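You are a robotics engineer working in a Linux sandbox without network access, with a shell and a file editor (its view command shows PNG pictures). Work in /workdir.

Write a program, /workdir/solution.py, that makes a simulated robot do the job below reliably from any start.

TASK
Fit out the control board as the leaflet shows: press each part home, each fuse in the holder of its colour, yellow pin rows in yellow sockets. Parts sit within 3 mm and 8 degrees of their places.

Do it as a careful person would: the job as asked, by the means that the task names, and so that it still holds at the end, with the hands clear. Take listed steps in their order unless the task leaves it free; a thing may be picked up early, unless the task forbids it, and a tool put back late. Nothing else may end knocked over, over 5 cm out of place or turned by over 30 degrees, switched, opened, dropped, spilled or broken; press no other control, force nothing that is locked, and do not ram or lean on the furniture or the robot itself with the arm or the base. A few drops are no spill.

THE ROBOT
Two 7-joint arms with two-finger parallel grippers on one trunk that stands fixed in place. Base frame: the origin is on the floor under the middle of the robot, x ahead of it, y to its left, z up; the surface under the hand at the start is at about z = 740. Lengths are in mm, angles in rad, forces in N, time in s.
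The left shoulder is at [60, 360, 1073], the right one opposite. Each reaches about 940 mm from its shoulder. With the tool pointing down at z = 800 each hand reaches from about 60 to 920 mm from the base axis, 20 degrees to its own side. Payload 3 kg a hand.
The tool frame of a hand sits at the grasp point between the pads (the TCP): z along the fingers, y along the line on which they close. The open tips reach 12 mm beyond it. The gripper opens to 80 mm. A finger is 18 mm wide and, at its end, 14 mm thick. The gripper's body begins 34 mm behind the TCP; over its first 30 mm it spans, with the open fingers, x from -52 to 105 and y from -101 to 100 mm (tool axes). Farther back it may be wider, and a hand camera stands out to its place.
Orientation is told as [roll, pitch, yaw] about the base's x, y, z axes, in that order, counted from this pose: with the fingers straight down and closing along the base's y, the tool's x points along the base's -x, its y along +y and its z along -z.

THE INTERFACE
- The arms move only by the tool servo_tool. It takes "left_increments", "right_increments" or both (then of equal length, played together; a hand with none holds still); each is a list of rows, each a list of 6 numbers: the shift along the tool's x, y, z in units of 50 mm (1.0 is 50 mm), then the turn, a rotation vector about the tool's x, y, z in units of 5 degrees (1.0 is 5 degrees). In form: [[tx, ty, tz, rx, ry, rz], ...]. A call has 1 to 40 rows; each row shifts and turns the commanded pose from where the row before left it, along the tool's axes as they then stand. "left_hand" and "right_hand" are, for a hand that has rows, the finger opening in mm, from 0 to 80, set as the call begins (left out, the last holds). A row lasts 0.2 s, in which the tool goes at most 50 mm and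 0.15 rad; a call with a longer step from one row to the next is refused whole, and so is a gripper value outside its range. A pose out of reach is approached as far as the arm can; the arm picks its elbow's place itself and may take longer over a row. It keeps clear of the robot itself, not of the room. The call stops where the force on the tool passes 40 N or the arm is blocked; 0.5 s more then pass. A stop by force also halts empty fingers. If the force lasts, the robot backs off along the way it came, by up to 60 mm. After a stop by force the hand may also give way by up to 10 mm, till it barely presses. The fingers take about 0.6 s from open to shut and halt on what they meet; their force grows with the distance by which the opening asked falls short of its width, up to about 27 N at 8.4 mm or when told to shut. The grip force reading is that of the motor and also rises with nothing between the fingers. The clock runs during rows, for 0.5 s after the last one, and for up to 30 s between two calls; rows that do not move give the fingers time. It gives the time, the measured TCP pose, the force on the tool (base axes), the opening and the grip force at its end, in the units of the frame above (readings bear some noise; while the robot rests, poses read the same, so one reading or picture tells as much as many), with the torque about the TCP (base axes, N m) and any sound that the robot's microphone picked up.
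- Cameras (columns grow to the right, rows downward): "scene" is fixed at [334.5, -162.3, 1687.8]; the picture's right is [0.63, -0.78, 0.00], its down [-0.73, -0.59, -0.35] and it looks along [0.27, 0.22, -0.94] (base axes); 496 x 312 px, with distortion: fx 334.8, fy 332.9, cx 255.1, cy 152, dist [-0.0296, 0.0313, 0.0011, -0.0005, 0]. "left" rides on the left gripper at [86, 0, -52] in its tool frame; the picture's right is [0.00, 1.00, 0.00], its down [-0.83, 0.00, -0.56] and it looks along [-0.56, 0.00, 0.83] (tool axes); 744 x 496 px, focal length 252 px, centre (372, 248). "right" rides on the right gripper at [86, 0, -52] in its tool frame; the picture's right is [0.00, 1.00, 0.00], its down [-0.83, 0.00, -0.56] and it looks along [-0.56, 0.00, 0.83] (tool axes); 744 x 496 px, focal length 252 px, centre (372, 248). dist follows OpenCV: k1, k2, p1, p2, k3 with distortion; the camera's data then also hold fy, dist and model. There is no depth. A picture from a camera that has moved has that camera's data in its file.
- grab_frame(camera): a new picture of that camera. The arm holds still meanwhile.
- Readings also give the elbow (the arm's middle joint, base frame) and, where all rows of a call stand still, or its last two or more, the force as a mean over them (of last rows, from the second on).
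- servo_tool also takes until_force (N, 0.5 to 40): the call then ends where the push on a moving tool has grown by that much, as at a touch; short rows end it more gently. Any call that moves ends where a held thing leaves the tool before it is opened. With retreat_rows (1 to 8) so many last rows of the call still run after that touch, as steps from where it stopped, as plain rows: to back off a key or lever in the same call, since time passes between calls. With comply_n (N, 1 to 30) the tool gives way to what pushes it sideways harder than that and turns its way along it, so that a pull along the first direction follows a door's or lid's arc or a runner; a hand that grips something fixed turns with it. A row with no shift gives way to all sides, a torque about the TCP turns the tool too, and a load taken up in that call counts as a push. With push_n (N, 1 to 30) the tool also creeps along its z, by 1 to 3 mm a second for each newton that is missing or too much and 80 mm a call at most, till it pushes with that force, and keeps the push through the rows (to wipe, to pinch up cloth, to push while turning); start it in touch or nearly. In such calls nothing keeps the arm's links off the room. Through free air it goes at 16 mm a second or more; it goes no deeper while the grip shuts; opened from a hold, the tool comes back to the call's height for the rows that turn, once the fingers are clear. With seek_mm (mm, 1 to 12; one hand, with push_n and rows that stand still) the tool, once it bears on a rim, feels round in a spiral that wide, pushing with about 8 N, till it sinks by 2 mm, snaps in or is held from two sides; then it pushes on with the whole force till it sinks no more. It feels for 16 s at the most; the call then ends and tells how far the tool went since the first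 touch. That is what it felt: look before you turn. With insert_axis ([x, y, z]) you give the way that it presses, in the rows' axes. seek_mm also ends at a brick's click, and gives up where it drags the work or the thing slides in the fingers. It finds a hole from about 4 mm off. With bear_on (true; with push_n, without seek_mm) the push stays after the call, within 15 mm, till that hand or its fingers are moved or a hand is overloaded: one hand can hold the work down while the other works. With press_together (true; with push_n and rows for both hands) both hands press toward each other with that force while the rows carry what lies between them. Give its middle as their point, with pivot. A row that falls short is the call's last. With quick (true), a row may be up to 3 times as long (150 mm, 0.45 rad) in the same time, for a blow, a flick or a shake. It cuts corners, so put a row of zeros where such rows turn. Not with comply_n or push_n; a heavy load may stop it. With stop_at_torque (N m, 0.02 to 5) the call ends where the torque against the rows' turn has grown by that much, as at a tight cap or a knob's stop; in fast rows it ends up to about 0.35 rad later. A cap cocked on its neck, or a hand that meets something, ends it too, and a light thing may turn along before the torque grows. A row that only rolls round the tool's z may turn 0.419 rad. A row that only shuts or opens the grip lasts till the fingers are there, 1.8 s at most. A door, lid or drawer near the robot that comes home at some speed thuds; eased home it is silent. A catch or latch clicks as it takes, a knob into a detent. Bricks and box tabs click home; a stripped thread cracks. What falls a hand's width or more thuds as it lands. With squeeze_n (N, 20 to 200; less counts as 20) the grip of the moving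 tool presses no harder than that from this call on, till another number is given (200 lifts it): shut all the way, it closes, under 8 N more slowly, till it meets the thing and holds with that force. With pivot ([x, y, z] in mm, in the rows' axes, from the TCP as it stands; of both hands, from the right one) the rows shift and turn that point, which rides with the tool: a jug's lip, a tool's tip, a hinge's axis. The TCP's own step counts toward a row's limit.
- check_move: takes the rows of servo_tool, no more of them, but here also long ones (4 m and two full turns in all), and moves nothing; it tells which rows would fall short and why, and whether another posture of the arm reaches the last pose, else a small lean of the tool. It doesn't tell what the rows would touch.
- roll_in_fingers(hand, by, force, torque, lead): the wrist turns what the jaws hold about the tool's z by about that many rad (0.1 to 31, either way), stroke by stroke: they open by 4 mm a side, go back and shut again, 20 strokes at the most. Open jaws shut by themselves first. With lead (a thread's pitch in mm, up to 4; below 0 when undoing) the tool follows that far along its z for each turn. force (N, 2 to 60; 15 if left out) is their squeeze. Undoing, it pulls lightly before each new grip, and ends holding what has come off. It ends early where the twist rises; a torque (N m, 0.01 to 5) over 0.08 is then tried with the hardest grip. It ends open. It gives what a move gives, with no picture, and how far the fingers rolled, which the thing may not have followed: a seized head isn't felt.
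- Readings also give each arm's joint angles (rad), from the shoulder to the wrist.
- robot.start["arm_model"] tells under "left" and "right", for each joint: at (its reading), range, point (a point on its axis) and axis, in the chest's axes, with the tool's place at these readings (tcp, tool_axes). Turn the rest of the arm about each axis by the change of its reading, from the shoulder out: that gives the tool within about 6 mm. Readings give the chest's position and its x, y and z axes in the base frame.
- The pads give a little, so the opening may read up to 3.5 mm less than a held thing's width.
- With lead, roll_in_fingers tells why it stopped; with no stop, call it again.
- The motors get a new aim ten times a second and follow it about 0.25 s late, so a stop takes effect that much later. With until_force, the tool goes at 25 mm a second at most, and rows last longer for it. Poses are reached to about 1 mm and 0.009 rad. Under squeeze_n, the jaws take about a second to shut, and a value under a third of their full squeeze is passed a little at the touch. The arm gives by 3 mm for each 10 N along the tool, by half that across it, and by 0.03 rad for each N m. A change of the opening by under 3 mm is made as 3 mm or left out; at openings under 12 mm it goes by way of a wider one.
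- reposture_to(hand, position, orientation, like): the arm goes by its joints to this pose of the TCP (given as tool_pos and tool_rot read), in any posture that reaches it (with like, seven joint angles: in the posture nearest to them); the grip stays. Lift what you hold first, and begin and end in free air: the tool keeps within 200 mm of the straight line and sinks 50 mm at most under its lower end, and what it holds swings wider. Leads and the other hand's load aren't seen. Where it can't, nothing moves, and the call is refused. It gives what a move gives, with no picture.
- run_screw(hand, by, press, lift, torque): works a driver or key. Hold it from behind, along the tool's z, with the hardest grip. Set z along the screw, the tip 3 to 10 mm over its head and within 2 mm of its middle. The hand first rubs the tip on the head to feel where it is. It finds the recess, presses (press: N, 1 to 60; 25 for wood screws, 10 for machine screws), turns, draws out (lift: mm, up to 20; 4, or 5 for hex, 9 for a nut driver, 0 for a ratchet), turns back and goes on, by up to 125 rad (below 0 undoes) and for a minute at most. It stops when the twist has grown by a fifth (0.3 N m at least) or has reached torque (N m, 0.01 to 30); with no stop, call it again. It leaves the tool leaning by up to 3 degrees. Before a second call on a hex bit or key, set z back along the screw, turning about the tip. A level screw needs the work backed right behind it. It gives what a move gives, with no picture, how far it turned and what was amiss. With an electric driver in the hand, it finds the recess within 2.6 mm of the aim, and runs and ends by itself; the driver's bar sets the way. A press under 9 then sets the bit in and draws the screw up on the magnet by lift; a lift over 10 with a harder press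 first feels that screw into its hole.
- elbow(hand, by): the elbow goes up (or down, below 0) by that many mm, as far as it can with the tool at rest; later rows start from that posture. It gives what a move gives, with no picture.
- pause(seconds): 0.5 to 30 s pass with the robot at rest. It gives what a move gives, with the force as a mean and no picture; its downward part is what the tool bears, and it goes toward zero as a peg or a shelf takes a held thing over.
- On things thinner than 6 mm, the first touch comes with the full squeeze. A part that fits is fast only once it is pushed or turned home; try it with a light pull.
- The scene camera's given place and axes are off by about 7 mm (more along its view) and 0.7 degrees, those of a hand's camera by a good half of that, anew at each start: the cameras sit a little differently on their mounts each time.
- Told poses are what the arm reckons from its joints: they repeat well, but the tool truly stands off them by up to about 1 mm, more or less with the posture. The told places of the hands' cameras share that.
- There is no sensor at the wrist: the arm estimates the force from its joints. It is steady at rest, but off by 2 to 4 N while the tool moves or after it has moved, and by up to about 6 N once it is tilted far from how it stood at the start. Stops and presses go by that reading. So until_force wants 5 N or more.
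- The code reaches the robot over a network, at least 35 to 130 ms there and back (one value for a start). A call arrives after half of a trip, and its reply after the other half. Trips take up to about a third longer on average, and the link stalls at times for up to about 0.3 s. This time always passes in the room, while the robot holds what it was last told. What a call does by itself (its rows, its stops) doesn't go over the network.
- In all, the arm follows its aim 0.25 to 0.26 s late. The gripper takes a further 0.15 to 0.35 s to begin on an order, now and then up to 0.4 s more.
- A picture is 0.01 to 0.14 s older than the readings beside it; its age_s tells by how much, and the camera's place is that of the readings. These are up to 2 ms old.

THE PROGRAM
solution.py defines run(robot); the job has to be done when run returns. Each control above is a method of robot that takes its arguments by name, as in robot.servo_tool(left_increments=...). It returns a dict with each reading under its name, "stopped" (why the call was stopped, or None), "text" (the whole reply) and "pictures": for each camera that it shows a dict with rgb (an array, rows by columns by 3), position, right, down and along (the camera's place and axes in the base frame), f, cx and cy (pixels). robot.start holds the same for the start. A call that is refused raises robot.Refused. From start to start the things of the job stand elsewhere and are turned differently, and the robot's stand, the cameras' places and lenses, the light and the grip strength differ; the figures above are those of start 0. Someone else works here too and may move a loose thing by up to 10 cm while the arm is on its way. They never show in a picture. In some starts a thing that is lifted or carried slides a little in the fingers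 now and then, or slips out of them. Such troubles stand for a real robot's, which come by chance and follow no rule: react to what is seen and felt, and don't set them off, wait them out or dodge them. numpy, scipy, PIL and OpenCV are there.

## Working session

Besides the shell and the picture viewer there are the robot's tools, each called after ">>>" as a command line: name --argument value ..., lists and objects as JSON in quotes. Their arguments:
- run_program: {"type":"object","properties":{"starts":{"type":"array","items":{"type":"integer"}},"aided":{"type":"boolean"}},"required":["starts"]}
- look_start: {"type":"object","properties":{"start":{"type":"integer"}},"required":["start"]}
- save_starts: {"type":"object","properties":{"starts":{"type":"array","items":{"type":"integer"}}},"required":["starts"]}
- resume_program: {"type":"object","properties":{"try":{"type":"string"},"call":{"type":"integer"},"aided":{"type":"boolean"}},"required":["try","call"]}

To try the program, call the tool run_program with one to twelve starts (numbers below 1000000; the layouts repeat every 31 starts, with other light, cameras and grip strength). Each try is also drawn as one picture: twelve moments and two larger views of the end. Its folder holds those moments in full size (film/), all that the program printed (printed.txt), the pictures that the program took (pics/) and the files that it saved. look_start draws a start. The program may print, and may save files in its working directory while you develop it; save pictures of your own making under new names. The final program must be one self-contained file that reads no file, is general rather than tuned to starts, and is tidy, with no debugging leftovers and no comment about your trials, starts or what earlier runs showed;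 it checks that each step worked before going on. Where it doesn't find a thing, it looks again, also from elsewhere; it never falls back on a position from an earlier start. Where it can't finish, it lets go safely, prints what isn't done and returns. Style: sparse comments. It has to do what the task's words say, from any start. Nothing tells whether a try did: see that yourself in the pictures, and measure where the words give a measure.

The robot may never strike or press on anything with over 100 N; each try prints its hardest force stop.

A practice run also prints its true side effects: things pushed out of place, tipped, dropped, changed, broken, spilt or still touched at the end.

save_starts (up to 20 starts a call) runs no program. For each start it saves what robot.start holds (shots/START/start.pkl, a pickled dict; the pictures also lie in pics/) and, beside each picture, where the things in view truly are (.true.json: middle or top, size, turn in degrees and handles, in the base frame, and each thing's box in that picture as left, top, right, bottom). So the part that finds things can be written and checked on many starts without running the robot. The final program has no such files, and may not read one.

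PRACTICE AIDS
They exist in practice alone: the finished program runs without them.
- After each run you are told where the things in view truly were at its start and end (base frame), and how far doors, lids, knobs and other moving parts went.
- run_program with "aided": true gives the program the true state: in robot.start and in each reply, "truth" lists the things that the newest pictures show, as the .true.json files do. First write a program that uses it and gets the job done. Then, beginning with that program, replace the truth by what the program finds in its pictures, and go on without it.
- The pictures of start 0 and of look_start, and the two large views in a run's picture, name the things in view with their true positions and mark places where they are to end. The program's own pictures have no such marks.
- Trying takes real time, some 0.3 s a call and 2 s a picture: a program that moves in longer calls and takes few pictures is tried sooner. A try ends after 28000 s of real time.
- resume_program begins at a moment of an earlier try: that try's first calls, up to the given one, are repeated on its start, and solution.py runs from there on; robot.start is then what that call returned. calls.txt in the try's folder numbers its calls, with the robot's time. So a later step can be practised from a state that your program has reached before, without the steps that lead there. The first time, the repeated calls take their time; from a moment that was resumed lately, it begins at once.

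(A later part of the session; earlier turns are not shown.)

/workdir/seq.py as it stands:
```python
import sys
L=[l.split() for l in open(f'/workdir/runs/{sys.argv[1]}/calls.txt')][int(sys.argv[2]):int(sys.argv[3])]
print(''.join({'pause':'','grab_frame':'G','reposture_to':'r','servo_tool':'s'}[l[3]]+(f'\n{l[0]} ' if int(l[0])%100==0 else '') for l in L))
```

>>> run_program --starts '[5611,373,6083,4535,2211,4633,884,7147,5910,4672,3341,8737]' --aided false

```text
start 5611: the program ran to its end; ended at 1856 s after 1028 calls; force stops 0; side effects: none; picture: runs/051_start5611/film.png
truly, at the start (base frame, mm): stepper driver middle [733.0, 238.0, 750.0], turned 35.0 degrees; stepper driver middle [711.0, -18.0, 761.0], turned -130.0 degrees; stepper driver middle [741.0, 278.0, 747.0], turned 27.0 degrees; stepper driver middle [700.0, 106.0, 761.0], turned -142.0 degrees; radio module middle [683.0, 392.0, 747.0], turned -38.0 degrees; display module middle [646.0, 199.0, 762.0], turned 84.0 degrees; red blade fuse middle [724.0, -58.0, 742.0], turned 121.0 degrees; blue blade fuse middle [541.0, -142.0, 756.0], turned 109.0 degrees; heater relay middle [574.0, -187.0, 762.0], turned 134.0 degrees; terminal plug middle [658.0, -234.0, 746.0], turned 108.0 degrees; terminal plug middle [496.0, 189.0, 760.0], turned -176.0 degrees; terminal plug middle [510.0, -238.0, 746.0], turned 33.0 degrees; teal t-shirt middle [592.0, -433.0, 784.0], its own corners (two of the hem, then the upper outer ends) [[601.0, -527.0, 743.0], [573.0, -423.0, 742.0], [721.0, -514.0, 752.0], [533.0, -502.0, 741.0]], the middle of its top edge [625.0, -323.0, 745.0], 12% lying open; control board middle [605.0, 60.0, 765.0], turned -90.0 degrees; control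 kit board middle [605.0, 60.0, 753.0], turned -90.0 degrees
truly, at the end (base frame, mm): stepper driver middle [636.0, 33.0, 779.0], turned -90.0 degrees; stepper driver middle [636.0, 120.0, 779.0], turned -90.0 degrees; stepper driver middle [636.0, 91.0, 779.0], turned -90.0 degrees; stepper driver middle [636.0, 62.0, 779.0], turned -90.0 degrees; radio module middle [634.0, 0.0, 775.0], turned -90.0 degrees; display module middle [581.0, 6.0, 776.0], turned -90.0 degrees; red blade fuse middle [601.0, 81.0, 779.0], turned -90.0 degrees; blue blade fuse middle [601.0, 48.0, 779.0], turned 90.0 degrees; heater relay middle [601.0, 118.0, 785.0], turned -91.0 degrees; terminal plug middle [566.0, 64.0, 778.0], turned -90.0 degrees; terminal plug middle [566.0, 93.0, 778.0], turned -90.0 degrees; terminal plug middle [566.0, 122.0, 778.0], turned -90.0 degrees; teal t-shirt middle [592.0, -433.0, 784.0], its own corners (two of the hem, then the upper outer ends) [[601.0, -527.0, 743.0], [573.0, -423.0, 742.0], [721.0, -514.0, 752.0], [533.0, -502.0, 741.0]], the middle of its top edge [625.0, -323.0, 745.0], 12% lying open; control board middle [604.0, 60.0, 765.0], turned -90.0 degrees; control kit board middle [604.0, 60.0, 753.0], turned -90.0 degrees
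the driver has to be found anew at [701. 107. 761.]
All parts are pressed home.

start 373: the program ran to its end; ended at 2293 s after 1160 calls; force stops 0; side effects: none; picture: runs/051_start373/film.png
truly, at the start (base frame, mm): stepper driver middle [727.0, 151.0, 748.0], turned -173.0 degrees; stepper driver middle [730.0, -127.0, 751.0], turned -10.0 degrees; stepper driver middle [752.0, 76.0, 747.0], turned 73.0 degrees; stepper driver middle [743.0, 16.0, 747.0], turned 130.0 degrees; radio module middle [623.0, 159.0, 762.0], turned 180.0 degrees; display module middle [600.0, 45.0, 765.0], turned -90.0 degrees; red blade fuse middle [683.0, -54.0, 756.0], turned 59.0 degrees; blue blade fuse middle [531.0, -414.0, 742.0], turned 150.0 degrees; heater relay middle [457.0, -61.0, 751.0], turned -5.0 degrees; terminal plug middle [527.0, -202.0, 760.0], turned -95.0 degrees; terminal plug middle [639.0, -284.0, 760.0], turned 69.0 degrees; terminal plug middle [493.0, -396.0, 746.0], turned 144.0 degrees; teal t-shirt middle [592.0, -583.0, 784.0], its own corners (two of the hem, then the upper outer ends) [[600.0, -677.0, 743.0], [573.0, -573.0, 742.0], [721.0, -664.0, 752.0], [533.0, -652.0, 741.0]], the middle of its top edge [625.0, -473.0, 745.0], 12% lying open; control board middle [605.0, -90.0, 765.0], turned -90.0 degrees; controller leaflet middle [860.0, -183.0, 873.0], turned -88.0 degrees; control kit board middle [605.0, -90.0, 753.0], turned -90.0 degrees
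truly, at the end (base frame, mm): stepper driver middle [636.0, -88.0, 779.0], turned -90.0 degrees; stepper driver middle [636.0, -30.0, 779.0], turned -90.0 degrees; stepper driver middle [636.0, -59.0, 779.0], turned -90.0 degrees; stepper driver middle [636.0, -117.0, 779.0], turned -90.0 degrees; radio module middle [634.0, -150.0, 775.0], turned -89.0 degrees; display module middle [582.0, -144.0, 776.0], turned -90.0 degrees; red blade fuse middle [601.0, -69.0, 779.0], turned 90.0 degrees; blue blade fuse middle [601.0, -102.0, 779.0], turned -90.0 degrees; heater relay middle [601.0, -32.0, 785.0], turned -90.0 degrees; terminal plug middle [566.0, -86.0, 778.0], turned -90.0 degrees; terminal plug middle [566.0, -28.0, 778.0], turned -89.0 degrees; terminal plug middle [566.0, -57.0, 778.0], turned -90.0 degrees; teal t-shirt middle [592.0, -583.0, 784.0], its own corners (two of the hem, then the upper outer ends) [[600.0, -677.0, 743.0], [573.0, -573.0, 742.0], [721.0, -664.0, 752.0], [533.0, -652.0, 741.0]], the middle of its top edge [625.0, -473.0, 745.0], 12% lying open; control board middle [604.0, -90.0, 765.0], turned -90.0 degrees; control kit board middle [605.0, -90.0, 753.0], turned -90.0 degrees
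the driver slipped out at [450. -85. 841.]
the driver slipped out at [635. -26. 814.]
the relay has to be found anew at [458. -61. 752.]
the display has to be found anew at [600.  45. 762.]
the other hand cannot take the part
All parts are pressed home.

start 6083: the program ran to its end; ended at 2135 s after 1137 calls; force stops 1, the hardest at 40 N; side effects: none; picture: runs/051_start6083/film.png
truly, at the start (base frame, mm): stepper driver middle [866.0, 61.0, 750.0], turned 74.0 degrees; stepper driver middle [789.0, 108.0, 761.0], turned 155.0 degrees; stepper driver middle [790.0, 288.0, 761.0], turned -90.0 degrees; stepper driver middle [750.0, 225.0, 761.0], turned 121.0 degrees; radio module middle [865.0, 298.0, 747.0], turned 92.0 degrees; display module middle [763.0, -70.0, 762.0], turned -135.0 degrees; red blade fuse middle [831.0, 224.0, 742.0], turned 7.0 degrees; blue blade fuse middle [698.0, -218.0, 742.0], turned -2.0 degrees; heater relay middle [762.0, -238.0, 751.0], turned 155.0 degrees; terminal plug middle [726.0, -176.0, 760.0], turned 143.0 degrees; terminal plug middle [615.0, -82.0, 760.0], turned -118.0 degrees; terminal plug middle [575.0, -35.0, 751.0], turned -75.0 degrees; teal t-shirt middle [692.0, -433.0, 784.0], its own corners (two of the hem, then the upper outer ends) [[701.0, -527.0, 743.0], [673.0, -423.0, 742.0], [821.0, -514.0, 752.0], [633.0, -502.0, 741.0]], the middle of its top edge [725.0, -323.0, 745.0], 12% lying open; control board middle [705.0, 60.0, 765.0], turned -90.0 degrees; control kit board middle [705.0, 60.0, 753.0], turned -90.0 degrees
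truly, at the end (base frame, mm): stepper driver middle [736.0, 31.0, 779.0], turned -90.0 degrees; stepper driver middle [736.0, 118.0, 779.0], turned -90.0 degrees; stepper driver middle [736.0, 60.0, 779.0], turned -90.0 degrees; stepper driver middle [736.0, 89.0, 779.0], turned -90.0 degrees; radio module middle [733.0, -2.0, 775.0], turned -90.0 degrees; display module middle [681.0, 4.0, 776.0], turned -90.0 degrees; red blade fuse middle [701.0, 79.0, 779.0], turned 90.0 degrees; blue blade fuse middle [701.0, 46.0, 779.0], turned 90.0 degrees; heater relay middle [701.0, 116.0, 785.0], turned -90.0 degrees; terminal plug middle [666.0, 91.0, 778.0], turned -90.0 degrees; terminal plug middle [666.0, 62.0, 778.0], turned -90.0 degrees; terminal plug middle [666.0, 121.0, 778.0], turned -90.0 degrees; teal t-shirt middle [692.0, -433.0, 784.0], its own corners (two of the hem, then the upper outer ends) [[701.0, -527.0, 743.0], [673.0, -423.0, 742.0], [821.0, -514.0, 752.0], [633.0, -502.0, 741.0]], the middle of its top edge [725.0, -323.0, 745.0], 12% lying open
the driver has to be found anew at [790. 287. 762.]
the red fuse slipped out at [846. 168. 787.]
the part does not go in
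the relay has to be found anew at [ 762. -237.  752.]
All parts are pressed home.

start 4535: the simulator could not run this start; take another

start 2211: the simulator could not run this start; take another

start 4633: the program ran to its end; ended at 1780 s after 1005 calls; force stops 0; side effects: none; picture: runs/051_start4633/film.png
truly, at the start (base frame, mm): stepper driver middle [759.0, 49.0, 761.0], turned 79.0 degrees; stepper driver middle [714.0, 368.0, 747.0], turned 93.0 degrees; stepper driver middle [707.0, 259.0, 761.0], turned -22.0 degrees; stepper driver middle [679.0, 192.0, 761.0], turned 18.0 degrees; radio module middle [778.0, 201.0, 747.0], turned -5.0 degrees; display module middle [781.0, 270.0, 747.0], turned -82.0 degrees; red blade fuse middle [745.0, 121.0, 756.0], turned 124.0 degrees; blue blade fuse middle [532.0, -93.0, 749.0], turned 94.0 degrees; heater relay middle [561.0, -49.0, 762.0], turned -123.0 degrees; terminal plug middle [696.0, -102.0, 760.0], turned 85.0 degrees; terminal plug middle [696.0, -223.0, 746.0], turned 3.0 degrees; terminal plug middle [566.0, -140.0, 760.0], turned 89.0 degrees; teal t-shirt middle [642.0, -433.0, 784.0], its own corners (two of the hem, then the upper outer ends) [[651.0, -527.0, 743.0], [623.0, -423.0, 742.0], [771.0, -514.0, 752.0], [583.0, -502.0, 741.0]], the middle of its top edge [675.0, -323.0, 745.0], 12% lying open; control board middle [655.0, 60.0, 765.0], turned -90.0 degrees; control kit board middle [655.0, 60.0, 753.0], turned -90.0 degrees
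truly, at the end (base frame, mm): stepper driver middle [686.0, 62.0, 779.0], turned -90.0 degrees; stepper driver middle [686.0, 91.0, 779.0], turned -90.0 degrees; stepper driver middle [687.0, 120.0, 779.0], turned -90.0 degrees; stepper driver middle [686.0, 33.0, 779.0], turned -90.0 degrees; radio module middle [684.0, 0.0, 775.0], turned -89.0 degrees; display module middle [632.0, 6.0, 776.0], turned -90.0 degrees; red blade fuse middle [651.0, 82.0, 779.0], turned 90.0 degrees; blue blade fuse middle [651.0, 48.0, 779.0], turned 90.0 degrees; heater relay middle [651.0, 118.0, 785.0], turned -89.0 degrees; terminal plug middle [616.0, 94.0, 778.0], turned -90.0 degrees; terminal plug middle [616.0, 65.0, 778.0], turned -89.0 degrees; terminal plug middle [616.0, 122.0, 778.0], turned -89.0 degrees; teal t-shirt middle [642.0, -433.0, 784.0], its own corners (two of the hem, then the upper outer ends) [[651.0, -527.0, 743.0], [623.0, -423.0, 742.0], [771.0, -514.0, 752.0], [583.0, -502.0, 741.0]], the middle of its top edge [675.0, -323.0, 745.0], 12% lying open; control board middle [654.0, 60.0, 765.0], turned -90.0 degrees; control kit board middle [655.0, 60.0, 753.0], turned -90.0 degrees
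the driver has to be found anew at [700. 212. 761.]
the driver has to be found anew at [701. 212. 761.]
the driver has to be found anew at [700. 212. 761.]
All parts are pressed home.

start 884: the simulator could not run this start; take another

start 7147: the simulator could not run this start; take another

start 5910: the program ran to its end; ended at 1954 s after 1052 calls; force stops 0; side effects: none; picture: runs/051_start5910/film.png
truly, at the start (base frame, mm): stepper driver middle [740.0, -23.0, 747.0], turned 32.0 degrees; stepper driver middle [756.0, 71.0, 747.0], turned 105.0 degrees; stepper driver middle [752.0, -84.0, 751.0], turned 65.0 degrees; stepper driver middle [674.0, 169.0, 761.0], turned 90.0 degrees; radio module middle [754.0, 177.0, 747.0], turned 6.0 degrees; display module middle [719.0, -157.0, 754.0], turned 50.0 degrees; red blade fuse middle [686.0, 57.0, 756.0], turned 118.0 degrees; blue blade fuse middle [527.0, -49.0, 756.0], turned -65.0 degrees; heater relay middle [678.0, -334.0, 762.0], turned -19.0 degrees; terminal plug middle [761.0, -331.0, 748.0], turned 92.0 degrees; terminal plug middle [634.0, -383.0, 746.0], turned 31.0 degrees; terminal plug middle [497.0, -360.0, 760.0], turned 85.0 degrees; teal t-shirt middle [592.0, -583.0, 784.0], its own corners (two of the hem, then the upper outer ends) [[600.0, -677.0, 743.0], [573.0, -573.0, 742.0], [721.0, -664.0, 752.0], [533.0, -652.0, 741.0]], the middle of its top edge [625.0, -473.0, 745.0], 12% lying open; control board middle [605.0, -90.0, 765.0], turned -90.0 degrees; control kit board middle [605.0, -90.0, 753.0], turned -90.0 degrees
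truly, at the end (base frame, mm): stepper driver middle [636.0, -59.0, 779.0], turned -90.0 degrees; stepper driver middle [635.0, -117.0, 779.0], turned -90.0 degrees; stepper driver middle [635.0, -30.0, 779.0], turned -90.0 degrees; stepper driver middle [636.0, -88.0, 779.0], turned -90.0 degrees; radio module middle [633.0, -150.0, 775.0], turned -90.0 degrees; display module middle [581.0, -143.0, 776.0], turned -90.0 degrees; red blade fuse middle [601.0, -69.0, 779.0], turned 90.0 degrees; blue blade fuse middle [601.0, -101.0, 779.0], turned 90.0 degrees; heater relay middle [601.0, -31.0, 785.0], turned -89.0 degrees; terminal plug middle [566.0, -56.0, 778.0], turned -90.0 degrees; terminal plug middle [565.0, -85.0, 778.0], turned -90.0 degrees; terminal plug middle [566.0, -27.0, 778.0], turned -90.0 degrees; teal t-shirt middle [592.0, -583.0, 784.0], its own corners (two of the hem, then the upper outer ends) [[600.0, -677.0, 743.0], [573.0, -573.0, 742.0], [721.0, -664.0, 752.0], [533.0, -652.0, 741.0]], the middle of its top edge [625.0, -473.0, 745.0], 12% lying open; control board middle [604.0, -89.0, 765.0], turned -90.0 degrees; control kit board middle [604.0, -90.0, 753.0], turned -90.0 degrees
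the other hand cannot take the part
the plug slipped out at [506.  80. 831.]
All parts are pressed home.

start 4672: the program ran to its end; ended at 2014 s after 1063 calls; force stops 0; side effects: none; picture: runs/051_start4672/film.png
truly, at the start (base frame, mm): stepper driver middle [692.0, 289.0, 747.0], turned -144.0 degrees; stepper driver middle [752.0, 296.0, 747.0], turned 111.0 degrees; stepper driver middle [752.0, 20.0, 761.0], turned 49.0 degrees; stepper driver middle [739.0, -70.0, 761.0], turned 164.0 degrees; radio module middle [780.0, 125.0, 747.0], turned -96.0 degrees; display module middle [674.0, 147.0, 763.0], turned 80.0 degrees; red blade fuse middle [796.0, -109.0, 742.0], turned 126.0 degrees; blue blade fuse middle [551.0, -322.0, 742.0], turned -179.0 degrees; heater relay middle [623.0, -329.0, 748.0], turned -41.0 degrees; terminal plug middle [609.0, 82.0, 760.0], turned -156.0 degrees; terminal plug middle [700.0, -251.0, 760.0], turned 82.0 degrees; terminal plug middle [727.0, -207.0, 760.0], turned 26.0 degrees; control board middle [655.0, -40.0, 765.0], turned -90.0 degrees; control kit board middle [655.0, -40.0, 753.0], turned -90.0 degrees
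truly, at the end (base frame, mm): stepper driver middle [686.0, -67.0, 779.0], turned -89.0 degrees; stepper driver middle [686.0, -9.0, 779.0], turned -90.0 degrees; stepper driver middle [686.0, -38.0, 779.0], turned -90.0 degrees; stepper driver middle [686.0, 20.0, 779.0], turned -90.0 degrees; radio module middle [684.0, -100.0, 775.0], turned -90.0 degrees; display module middle [632.0, -94.0, 776.0], turned -90.0 degrees; red blade fuse middle [651.0, -18.0, 779.0], turned 90.0 degrees; blue blade fuse middle [651.0, -52.0, 779.0], turned 90.0 degrees; heater relay middle [651.0, 18.0, 785.0], turned -90.0 degrees; terminal plug middle [616.0, -36.0, 778.0], turned -90.0 degrees; terminal plug middle [616.0, 23.0, 778.0], turned -90.0 degrees; terminal plug middle [616.0, -7.0, 778.0], turned -90.0 degrees; teal t-shirt middle [642.0, -533.0, 784.0], its own corners (two of the hem, then the upper outer ends) [[650.0, -627.0, 743.0], [623.0, -523.0, 742.0], [771.0, -614.0, 752.0], [583.0, -602.0, 741.0]], the middle of its top edge [675.0, -423.0, 745.0], 12% lying open; control board middle [654.0, -40.0, 765.0], turned -90.0 degrees; control kit board middle [655.0, -40.0, 753.0], turned -90.0 degrees
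the red fuse slipped out at [454.  10. 787.]
the relay has to be found anew at [ 623. -329.  747.]
All parts are pressed home.

start 3341: the program ran to its end; ended at 1945 s after 1082 calls; force stops 3, the hardest at 277 N; side effects: none; picture: runs/051_start3341/film.png
truly, at the start (base frame, mm): stepper driver middle [744.0, -21.0, 747.0], turned -171.0 degrees; stepper driver middle [755.0, 102.0, 747.0], turned -4.0 degrees; stepper driver middle [658.0, 14.0, 761.0], turned -94.0 degrees; stepper driver middle [767.0, 31.0, 750.0], turned -75.0 degrees; radio module middle [694.0, -46.0, 761.0], turned -18.0 degrees; display module middle [669.0, -265.0, 762.0], turned 51.0 degrees; red blade fuse middle [611.0, -278.0, 756.0], turned -134.0 degrees; blue blade fuse middle [694.0, -401.0, 756.0], turned 87.0 degrees; heater relay middle [518.0, -358.0, 762.0], turned -105.0 degrees; terminal plug middle [448.0, -63.0, 748.0], turned -52.0 degrees; terminal plug middle [509.0, -304.0, 760.0], turned 141.0 degrees; terminal plug middle [586.0, -433.0, 746.0], turned -35.0 degrees; control board middle [605.0, -140.0, 765.0], turned -90.0 degrees; teal t-shirt middle [592.0, -633.0, 784.0], its own corners (two of the hem, then the upper outer ends) [[600.0, -727.0, 743.0], [573.0, -623.0, 742.0], [721.0, -714.0, 752.0], [533.0, -702.0, 741.0]], the middle of its top edge [625.0, -523.0, 745.0], 12% lying open; control kit board middle [605.0, -140.0, 753.0], turned -90.0 degrees
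truly, at the end (base frame, mm): stepper driver middle [639.0, -166.0, 779.0], turned -90.0 degrees; stepper driver middle [639.0, -137.0, 779.0], turned -90.0 degrees; stepper driver middle [639.0, -108.0, 779.0], turned -90.0 degrees; stepper driver middle [638.0, -79.0, 779.0], turned -90.0 degrees; radio module middle [637.0, -199.0, 775.0], turned -90.0 degrees; display module middle [585.0, -194.0, 776.0], turned -90.0 degrees; red blade fuse middle [604.0, -118.0, 779.0], turned 90.0 degrees; blue blade fuse middle [604.0, -151.0, 779.0], turned 90.0 degrees; heater relay middle [604.0, -82.0, 784.0], turned -89.0 degrees; terminal plug middle [568.0, -78.0, 778.0], turned -89.0 degrees; terminal plug middle [569.0, -107.0, 778.0], turned -89.0 degrees; terminal plug middle [569.0, -136.0, 778.0], turned -90.0 degrees; control board middle [607.0, -140.0, 765.0], turned -90.0 degrees; control kit board middle [607.0, -140.0, 753.0], turned -90.0 degrees; teal t-shirt middle [592.0, -633.0, 784.0], its own corners (two of the hem, then the upper outer ends) [[600.0, -727.0, 743.0], [573.0, -623.0, 742.0], [721.0, -714.0, 752.0], [533.0, -702.0, 741.0]], the middle of its top edge [625.0, -523.0, 745.0], 12% lying open
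the driver has to be found anew at [658.  14. 762.]
the red fuse has to be found anew at [ 610. -280.  757.]
the red fuse has to be found anew at [ 611. -280.  757.]
the blue fuse has to be found anew at [ 699. -400.  757.]
the plug has to be found anew at [ 586. -434.  746.]
All parts are pressed home.

start 8737: the simulator could not run this start; take another
```

```bash
cd /workdir; ls runs | grep 051; ls runs/051_start3341 runs/051_start3341/film; ls runs/051_start3341/pics | wc -l; grep -v -E "^[0-9]+ [0-9.]+ s (pause|grab_frame|servo_tool|reposture_to)$" runs/051_start3341/calls.txt | head; python3 seq.py 051_start3341 0 1082; for s in 4535 2211 884 7147 8737; do ls runs/051_start$s 2>&1 | head -5; done; free -m; df -h /workdir | tail -1
```

```text
051_start2211
051_start3341
051_start373
051_start4535
051_start4633
051_start4672
051_start5611
051_start5910
051_start6083
051_start7147
051_start8737
051_start884
runs/051_start3341:
calls.txt
film
film.png
pics
printed.txt
solution.py

runs/051_start3341/film:
00_0s.png
01_53s.png
02_91s.png
03_146s.png
04_269s.png
05_456s.png
06_644s.png
07_889s.png
08_1096s.png
09_1352s.png
10_1583s.png
11_1945s.png
388
GGrsrGsGsrGrGrGrGrGrGrsrGsGsrGrGrGrGrGrGsrGrGrGrGrGrGrsrrGrGrGrGrGrGsr
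100 GrrGrrGrrGrrrrGrrGrrGrrGrrGrrGrrGrrGrsrGrrGrrGrGrrGrrGrrGrGrrGrrGrrGrrGrrrG
200 rrGrsrrGssssrrrrrrGGrrrsGGsssssrrrGGrrrrrGssssssssssrsGssssrsrGrrGsrGrrGsrrGssssrrrrGGr
300 rGGrrrsGGsssssrrrrrGGrrrrGssssssrsGssssrsrGssssrrrrrrGGrrrrsGGsssssrrrrGGrrrrGrrrrGGrrrrr
400 GssssssssssrsGssssrsrGssssrrrrrrGGrrGGrrrsGGsssssrrrrrGGrrrrrGrrrrrGGrrrrrGssssssrsGsssss
500 rGssssrrrrrrGGrrrrrGssssssssrsGsssssrGsssssrrGsrrGrrGsrrGsssssrrGsrrGrrGsrGssssrrrrsssr
600 rGsrrGrrGrrsrGssssrrrrGGrrrsGGsssssrrrrGGrrrrGssssssssssrsGssssrrsrGrGsrrGrrGsrGssssrr
700 rrrrrGGrrrrrrsGGsssssrrrrrGGrrrrGssssssssrsGssssrrsrGssssrrrrrGGrrrrrrrsGGsssssrrrrrGGrrrrr
800 GssssssssssrsGssssrrsrGssssrrrrrrGGrrrrrrGssssssrsGssssrsrGssssrrrGGrrrsGGsssssrrrrrrGGrrr
900 rrGssssssssssrsGsssssrGssssrrrrrGGrrrrrrrsGGsssssrrrrrrGGrrrGssssssrrsGssssrrsrrGsssssrrrG
1000 srrGrrGsrrrGssssrrrrrrGGrrrrrrrsGGsssssrrrrGGrrrrGssssssssssGsssrsGssssrr
pics
printed.txt
solution.py
pics
printed.txt
solution.py
pics
printed.txt
solution.py
pics
printed.txt
solution.py
pics
printed.txt
solution.py
               total        used        free      shared  buff/cache   available
Mem:            3984         323        3708          13         152        3660
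Swap:              0           0           0
/dev/vda        252G   23G   59G  29% /
```

View /workdir/runs/051_start3341/film.png

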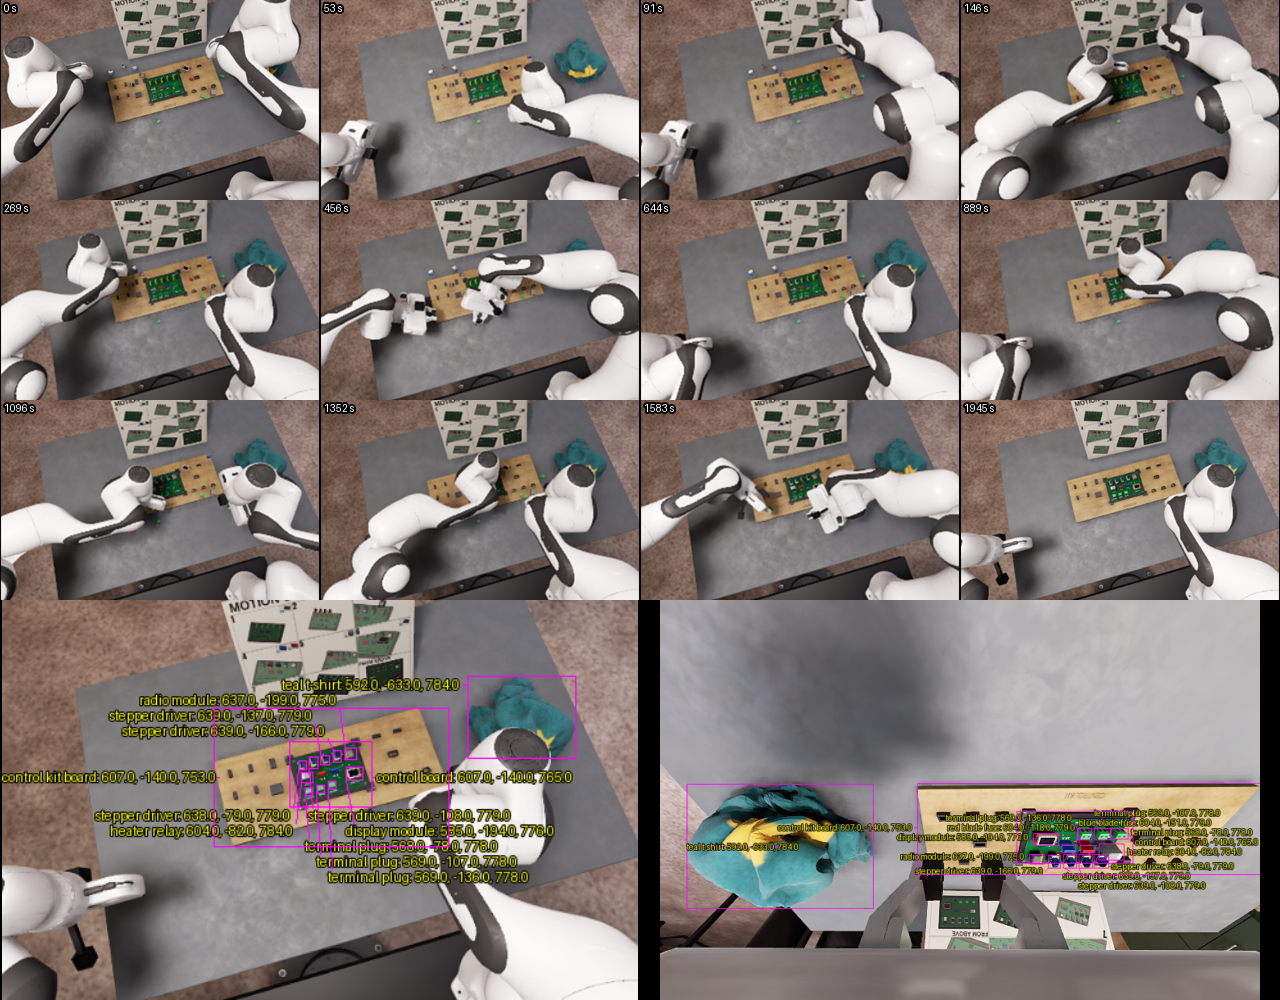

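```bash
cd /workdir && sed -n 60,170p src/50_cell.py; cat src/40_arms.py src/30_boxes.py
```

```text
                + 8 * np.exp(-np.maximum(beside, 0) / (10 + 0.2 * high)))

    def waypoints(self, hand, goal, obstacles):
        shares = np.linspace(0, 1, 5 if hand.held else 4)[:, None]
        line = hand.joints + (goal - hand.joints) * shares
        tools = hand.chain.forward(line)[0]
        straight = tools[0, :3, 3] + (tools[-1, :3, 3] - tools[0, :3, 3]) * shares
        targets = [tools @ shift(z=-70)] + [shift(x, y * hand.side, z) @ tools for x, y, z in (
            (0, 0, 50), (-30, 0, 120), (-110, 0, 70), (0, 120, 40), (-100, 160, 140))]
        spots = [straight + (-20, 0, 60), (470, 230 * hand.side, TABLE + 240)]
        if hand.held:
            spots += [straight, straight + (0, 0, 30)]
            spots += [(self.board[0, 3] - 130, y * hand.side, TABLE + z) for y in (40, 170) for z in (90, 140)]
        targets += [list(map(placed, tools, np.broadcast_to(spot, straight.shape))) for spot in spots]
        q, found = hand.chain.solve(np.concatenate(targets), np.tile(line, (len(targets), 1)))
        q = np.r_[q[found], line[1:-1]]
        return q[self.room(hand, q, obstacles) > SWING_ROOM]

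    def leg_costs(self, hand, nodes):
        costs = 0.8 + 1.3 * abs(nodes[:, None] - nodes).max(2)
        if hand.held:
            share = np.linspace(0.1, 0.9, 4)[:, None]
            q = nodes[:, None, None] * (1 - share) + nodes[:, None] * share
            at = hand.chain.forward(q.reshape(-1, 7))[0][:, :3, 3].reshape(*q.shape[:3], 3)
            costs = (costs + norm(np.diff(at, axis=2), axis=3).sum(2) / 100) * (1 + self.peril(at).mean(2))
        return costs

    @staticmethod
    def follow(hand, target, posture):
        """Goes along one leg, with a part in short and so gentle stages; tells whether the arm accepted it."""
        way = posture - hand.joints
        path = hand.chain.forward(posture - way * np.linspace(0, 1, 9)[:, None])[0][:, :3, 3]
        stages = int(norm(np.diff(path, axis=0), axis=1).sum() / 130) + 1 if hand.held else 1
        for left in range(stages)[::-1]:
            q = posture - way * left / stages
            pose = hand.chain.forward(q)[0][0] if left else target
            try:
                stopped = hand.swing(pose, q)
            except NoWay:
                if abs(q - hand.joints).max() > 0.5:
                    return False
                for step in hand.chain.forward(np.linspace(hand.joints, q, 4)[1:-1])[0]:
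                    hand.move(step)
                stopped = hand.slide(pose)
            if stopped:
                raise Trouble(f"the {hand.name} hand was stopped: {stopped}")
        return True

    def travel(self, hand, target, posture=None):
        """Takes a hand through free air to a pose."""
        obstacles = self.surroundings(hand)
        if posture is None:
            (posture,), (cost,) = self.postures(hand, target[None], obstacles)
            if cost == np.inf:
                raise NoWay(f"the {hand.name} hand cannot reach {target[:3, 3].round()}")
        if hand.body(target).gap(obstacles) < 1:
            raise NoWay(f"the {hand.name} hand has no room at {target[:3, 3].round()}")
        nodes = np.r_[[posture, hand.joints], self.waypoints(hand, posture, obstacles)]
        costs, sound, here = self.leg_costs(hand, nodes), set(), 1
        while here:
            before = shortest_path(costs, indices=0, return_predecessors=True)[1]
            if before[here] < 0:
                raise NoWay(f"the {hand.name} hand finds no way to {target[:3, 3].round()}")
            a, b = here, before[here]
            while a and ((a, b) in sound or self.passable(hand, nodes[a], nodes[b], obstacles)):
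                sound.add((a, b))
                a, b = b, before[b]
            if not a:
                a, b = here, before[here]
                if self.follow(hand, hand.chain.forward(nodes[b])[0][0] if b else target, nodes[b]):
                    here = b
                else:
                    nodes[here], sound = hand.joints, set()
            costs[a, b] = costs[b, a] = 0

    def choose(self, hand, targets, costs=0.0, room=SWING_ROOM):
        """Goes to the best of some poses that is free; tells which, or None."""
        targets, obstacles = np.array(targets), self.surroundings(hand)
        costs = np.where(hand.body(targets).gap(obstacles) > room, costs, np.inf)
        free = np.argsort(costs, kind="stable")[:min(np.isfinite(costs).sum(), 60)]
        if len(free):
            q, effort = self.postures(hand, targets[free], obstacles)
            total = effort + costs[free]
            for k in np.argsort(total)[:min(np.isfinite(total).sum(), 3)]:
                try:
                    self.travel(hand, targets[free[k]], q[k])
                    return free[k]
                except NoWay:
                    pass

    def above(self, hand, targets, costs):
        """The same, but stays as high above it as leaves the hand room."""
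        for height in (35, 50, 70):
            n = self.choose(hand, shift(z=height) @ targets, costs)
            if n is not None:
                return n

    def park(self, hand):
        spots = np.array([(420, 340, 230), (380, 440, 260), (330, 300, 330)]) * (1, hand.side, 1) + (0, 0, TABLE)
        if norm(spots - hand.pose[:3, 3], axis=1).min() > 30:
            for spot in spots:
                poses = [shift(*spot) @ turn(z=yaw) @ DOWN for yaw in range(-120, 121, 30)]
                if self.choose(hand, poses, abs(np.arange(-4, 5)) * 0.1) is not None:
                    return
            raise NoWay(f"the {hand.name} hand cannot get out of the way")

    def clear_away(self, hand, at):
        """Parks a hand if it might be in the way of work at a spot."""
        if (hand.pose[1, 3] - at[1]) * hand.side < 330 or hand.pose[2, 3] < TABLE + 100:
            self.park(hand)


# ---------------------------------------------------------------- arms

class Chain:
    """The joints of one arm; every method works on many postures at once."""

    def __init__(self, model, chest):
        self.rest = np.array(model["at"])
        self.low, self.high = np.array(model["range"]).T
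        self.points = apply(chest, model["point"])
        self.axes = np.array(model["axis"]) @ chest[:3, :3].T
        self.axes /= norm(self.axes, axis=1)[:, None]
        self.tool = chest @ frame(Rotation.from_matrix(np.transpose(model["tool_axes"])).as_matrix(), model["tcp"])
        self.cross = np.cross(np.eye(3), self.axes[:, None])

    def forward(self, q):
        """Tool poses, and a point on each joint's axis with that axis."""
        angle = (np.atleast_2d(q) - self.rest)[..., None, None]
        moves = np.zeros(angle.shape[:2] + (4, 4))
        moves[..., :3, :3] = np.eye(3) + np.sin(angle) * self.cross + (1 - np.cos(angle)) * (self.cross @ self.cross)
        moves[..., :3, 3] = self.points - (moves[..., :3, :3] @ self.points[..., None])[..., 0]
        moves[..., 3, 3] = 1
        for k in range(1, 7):
            moves[:, k] = moves[:, k - 1] @ moves[:, k]
        rot = moves[..., :3, :3]
        points = (rot @ self.points[..., None])[..., 0] + moves[..., :3, 3]
        return moves[:, 6] @ self.tool, points, (rot @ self.axes[..., None])[..., 0]

    def solve(self, targets, seeds, rounds=30):
        """Postures near the seeds that reach the targets, and whether each does."""
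        q, middle, half = np.array(seeds, float), (self.high + self.low) / 2, (self.high - self.low) / 2
        for k in range(rounds + 1):
            tool, points, axes = self.forward(q)
            spin = Rotation.from_matrix(targets[..., :3, :3] @ tool[:, :3, :3].transpose(0, 2, 1)).as_rotvec()
            miss = np.c_[spin, (targets[..., :3, 3] - tool[:, :3, 3]) / 250]
            if k == rounds:
                return q, norm(miss, axis=1) < 0.003
            slopes = np.concatenate([axes, np.cross(axes, tool[:, None, :3, 3] - points) / 250], 2)
            ease = (0.1 * (seeds - q) - 0.25 * ((q - middle) / half) ** 7) * (k < rounds - 6)
            miss -= np.einsum("nji,nj->ni", slopes, ease)
            square = slopes.transpose(0, 2, 1) @ slopes + 0.002 * np.eye(6)
            step = ease + (slopes @ np.linalg.solve(square, miss[..., None]))[..., 0]
            step /= np.maximum(abs(step).max(1, keepdims=True) / 0.5, 1)
            q = np.clip(q + step, self.low + 0.08, self.high - 0.08)

    def links(self, q):
        """Balls that cover the arm from the shoulder to the wrist."""
        _, points, axes = self.forward(q)
        shoulder, elbow, wrist = points[:, 0], points[:, 3], points[:, 5]
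        balls = [(shoulder + (elbow - shoulder) * s, 85) for s in (0, 0.5, 1)]
        balls += [(elbow + (wrist - elbow) * s, 78) for s in (0.25, 0.5, 0.75)]
        balls += [(wrist + axes[:, 5] * s, 62) for s in (-55, 0, 55)]
        poses = np.tile(np.eye(4), (len(points), len(balls), 1, 1))
        poses[..., :3, 3] = np.stack([middle for middle, _ in balls], 1)
        return Boxes(poses, [(0, 0, 0, radius) for _, radius in balls])

    def strain(self, q):
        """How awkward postures are: near a joint's end, stretched out, or with the elbow low or turned in."""
        room = np.minimum(q - self.low, self.high - q)
        _, points, _ = self.forward(q)
        inward = (points[:, 0, 1] - points[:, 3, 1]) * np.sign(points[:, 0, 1])
        low = points[:, 0, 2] + 100 - points[:, 3, 2]
        return ((np.maximum(1 - room / 0.45, 0) ** 2).sum(1) * 4 + np.maximum(0.95 - q[:, 3], 0) * 8
                + np.maximum(inward - 120, 0) / 50 + np.maximum(low, 0) / 70)


# ---------------------------------------------------------------- keeping clear

class Boxes:
    """Boxes with rounded edges; poses may have a leading axis for many placements of the same set."""

    def __init__(self, poses, sizes):
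        self.poses, self.sizes = np.asarray(poses, float), np.asarray(sizes, float)

    @staticmethod
    def spanning(*spans):
        """Each span is x0, x1, y0, y1, z0, z1 and perhaps a radius that is added all round."""
        spans = np.array([(*span, 0)[:7] for span in spans], float)
        low, high = spans[:, 0:6:2], spans[:, 1:6:2]
        return Boxes([shift(*middle) for middle in (low + high) / 2], np.c_[abs(high - low) / 2, spans[:, 6]])

    @staticmethod
    def around(shape):
        """The solids of a shape; rows of pins and fins count as one."""
        rows = {}
        for low, high in zip(shape.low, shape.high):
            if high[2] > low[2]:
                rows.setdefault((low[0], high[0], low[2], high[2]), []).extend((low[1], high[1]))
        return Boxes.spanning(*((x0, x1, min(ys), max(ys), z0, z1) for (x0, x1, z0, z1), ys in rows.items()))

    @staticmethod
    def joined(sets):
        lead = np.broadcast_shapes(*(s.poses.shape[:-3] for s in sets))
        poses = [np.broadcast_to(s.poses, lead + s.poses.shape[-3:]) for s in sets]
        sizes = [np.broadcast_to(s.sizes, lead + s.sizes.shape[-2:]) for s in sets]
        return Boxes(np.concatenate(poses, -3), np.concatenate(sizes, -2))

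    def __add__(self, other):
        return Boxes.joined([self, other])

    def __getitem__(self, index):
        return Boxes(self.poses[index], self.sizes[index] if self.sizes.ndim > 2 else self.sizes)

    def at(self, pose):
        return Boxes(np.asarray(pose)[..., None, :, :] @ self.poses, self.sizes)

    def grown(self, margin):
        return Boxes(self.poses, self.sizes + (0, 0, 0, margin))

    def gap(self, other, cap=30.0):
        """For each placement, no more than the true distance between the two sets, and at most cap."""
        both = self + other
        k = self.poses.shape[-3]
        poses, sizes = both.poses.reshape(-1, *both.poses.shape[-3:]), both.sizes.reshape(-1, *both.sizes.shape[-2:])
        reach = norm(sizes[..., :3], axis=-1) + sizes[..., 3]
        middles = poses[..., :3, 3].astype(np.float32)
        spread = norm(middles[:, :k, None] - middles[:, None, k:], axis=-1)
        n, i, j = np.nonzero(spread - reach[:, :k, None] - reach[:, None, k:] < cap)
        a, b, ha, hb = poses[n, i], poses[n, j + k], sizes[n, i], sizes[n, j + k]
        line = b[:, :3, 3] - a[:, :3, 3]
        t, s = np.einsum("nij,ni->nj", a[:, :3, :3], line), np.einsum("nij,ni->nj", b[:, :3, :3], line)
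        rough = np.maximum(norm(np.maximum(abs(t) - ha[:, :3], 0), axis=1) - norm(hb[:, :3], axis=1),
                           norm(np.maximum(abs(s) - hb[:, :3], 0), axis=1) - norm(ha[:, :3], axis=1))
        rims = ha[:, 3] + hb[:, 3]
        near = rough - rims < cap
        n, a, b, ha, hb, t, s, rough, rims = (v[near] for v in (n, a, b, ha[:, :3], hb[:, :3], t, s, rough, rims))
        rot = a[:, :3, :3].transpose(0, 2, 1) @ b[:, :3, :3]
        size, p, q = abs(rot), [1, 2, 0], [2, 0, 1]
        faces = np.c_[abs(t) - ha - (size * hb[:, None]).sum(2), abs(s) - hb - (size * ha[..., None]).sum(1)]
        edges = (abs(t[:, q, None] * rot[:, p] - t[:, p, None] * rot[:, q]) - ha[:, p, None] * size[:, q]
                 - ha[:, q, None] * size[:, p] - hb[:, None, p] * size[..., q] - hb[:, None, q] * size[..., p])
        length = np.sqrt(np.maximum(1 - rot * rot, 0))
        edges = np.where(length > 0.01, edges / np.maximum(length, 0.01), -1e9).reshape(-1, 9)
        out = np.full(len(poses), float(cap))
        np.minimum.at(out, n, np.c_[faces, edges, np.where(rough > 0, rough, -1e9)].max(1) - rims)
        return out.reshape(both.poses.shape[:-3])


PALM = Boxes.spanning((-16, 16, -97, 97, -110, -38, 4), (-52, -17, -17, 17, -83, -44), (17, 112, -16, 16, -90, -47),
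                      (-4, 4, -4, 4, -245, -150, 47))


PAD_HALF, PAD_ROOT, PAD_TIP = 9.0, -5.0, 12.5
STANDOFF = 32.0


def finger_boxes(narrow, wide=None, swept=False):
    """The room that the fingers take at any opening from narrow to wide; swept adds the pads' way in."""
    inner = np.asarray(narrow, float)[..., None] / 2
    outer = inner if wide is None else np.asarray(wide, float)[..., None] / 2
    half, y0, y1, z0, z1 = np.array([(PAD_HALF, 0, 14.5, -34 if swept else PAD_ROOT, PAD_TIP), (9.5, 7, 20.5, -13, -5),
                                     (10.5, 9, 26.5, -34, -13)] * 2).T
    y0, y1 = np.broadcast_arrays(y0 + inner, y1 + outer)
    poses, sizes = np.tile(np.eye(4), y0.shape + (1, 1)), np.zeros(y0.shape + (4,))
    poses[..., 1, 3], poses[..., 2, 3] = (y0 + y1) / 2 * np.repeat([1, -1], 3), (z0 + z1) / 2
    sizes[..., 0], sizes[..., 1], sizes[..., 2] = half, (y1 - y0) / 2, (z1 - z0) / 2
    return Boxes(poses, sizes)
```

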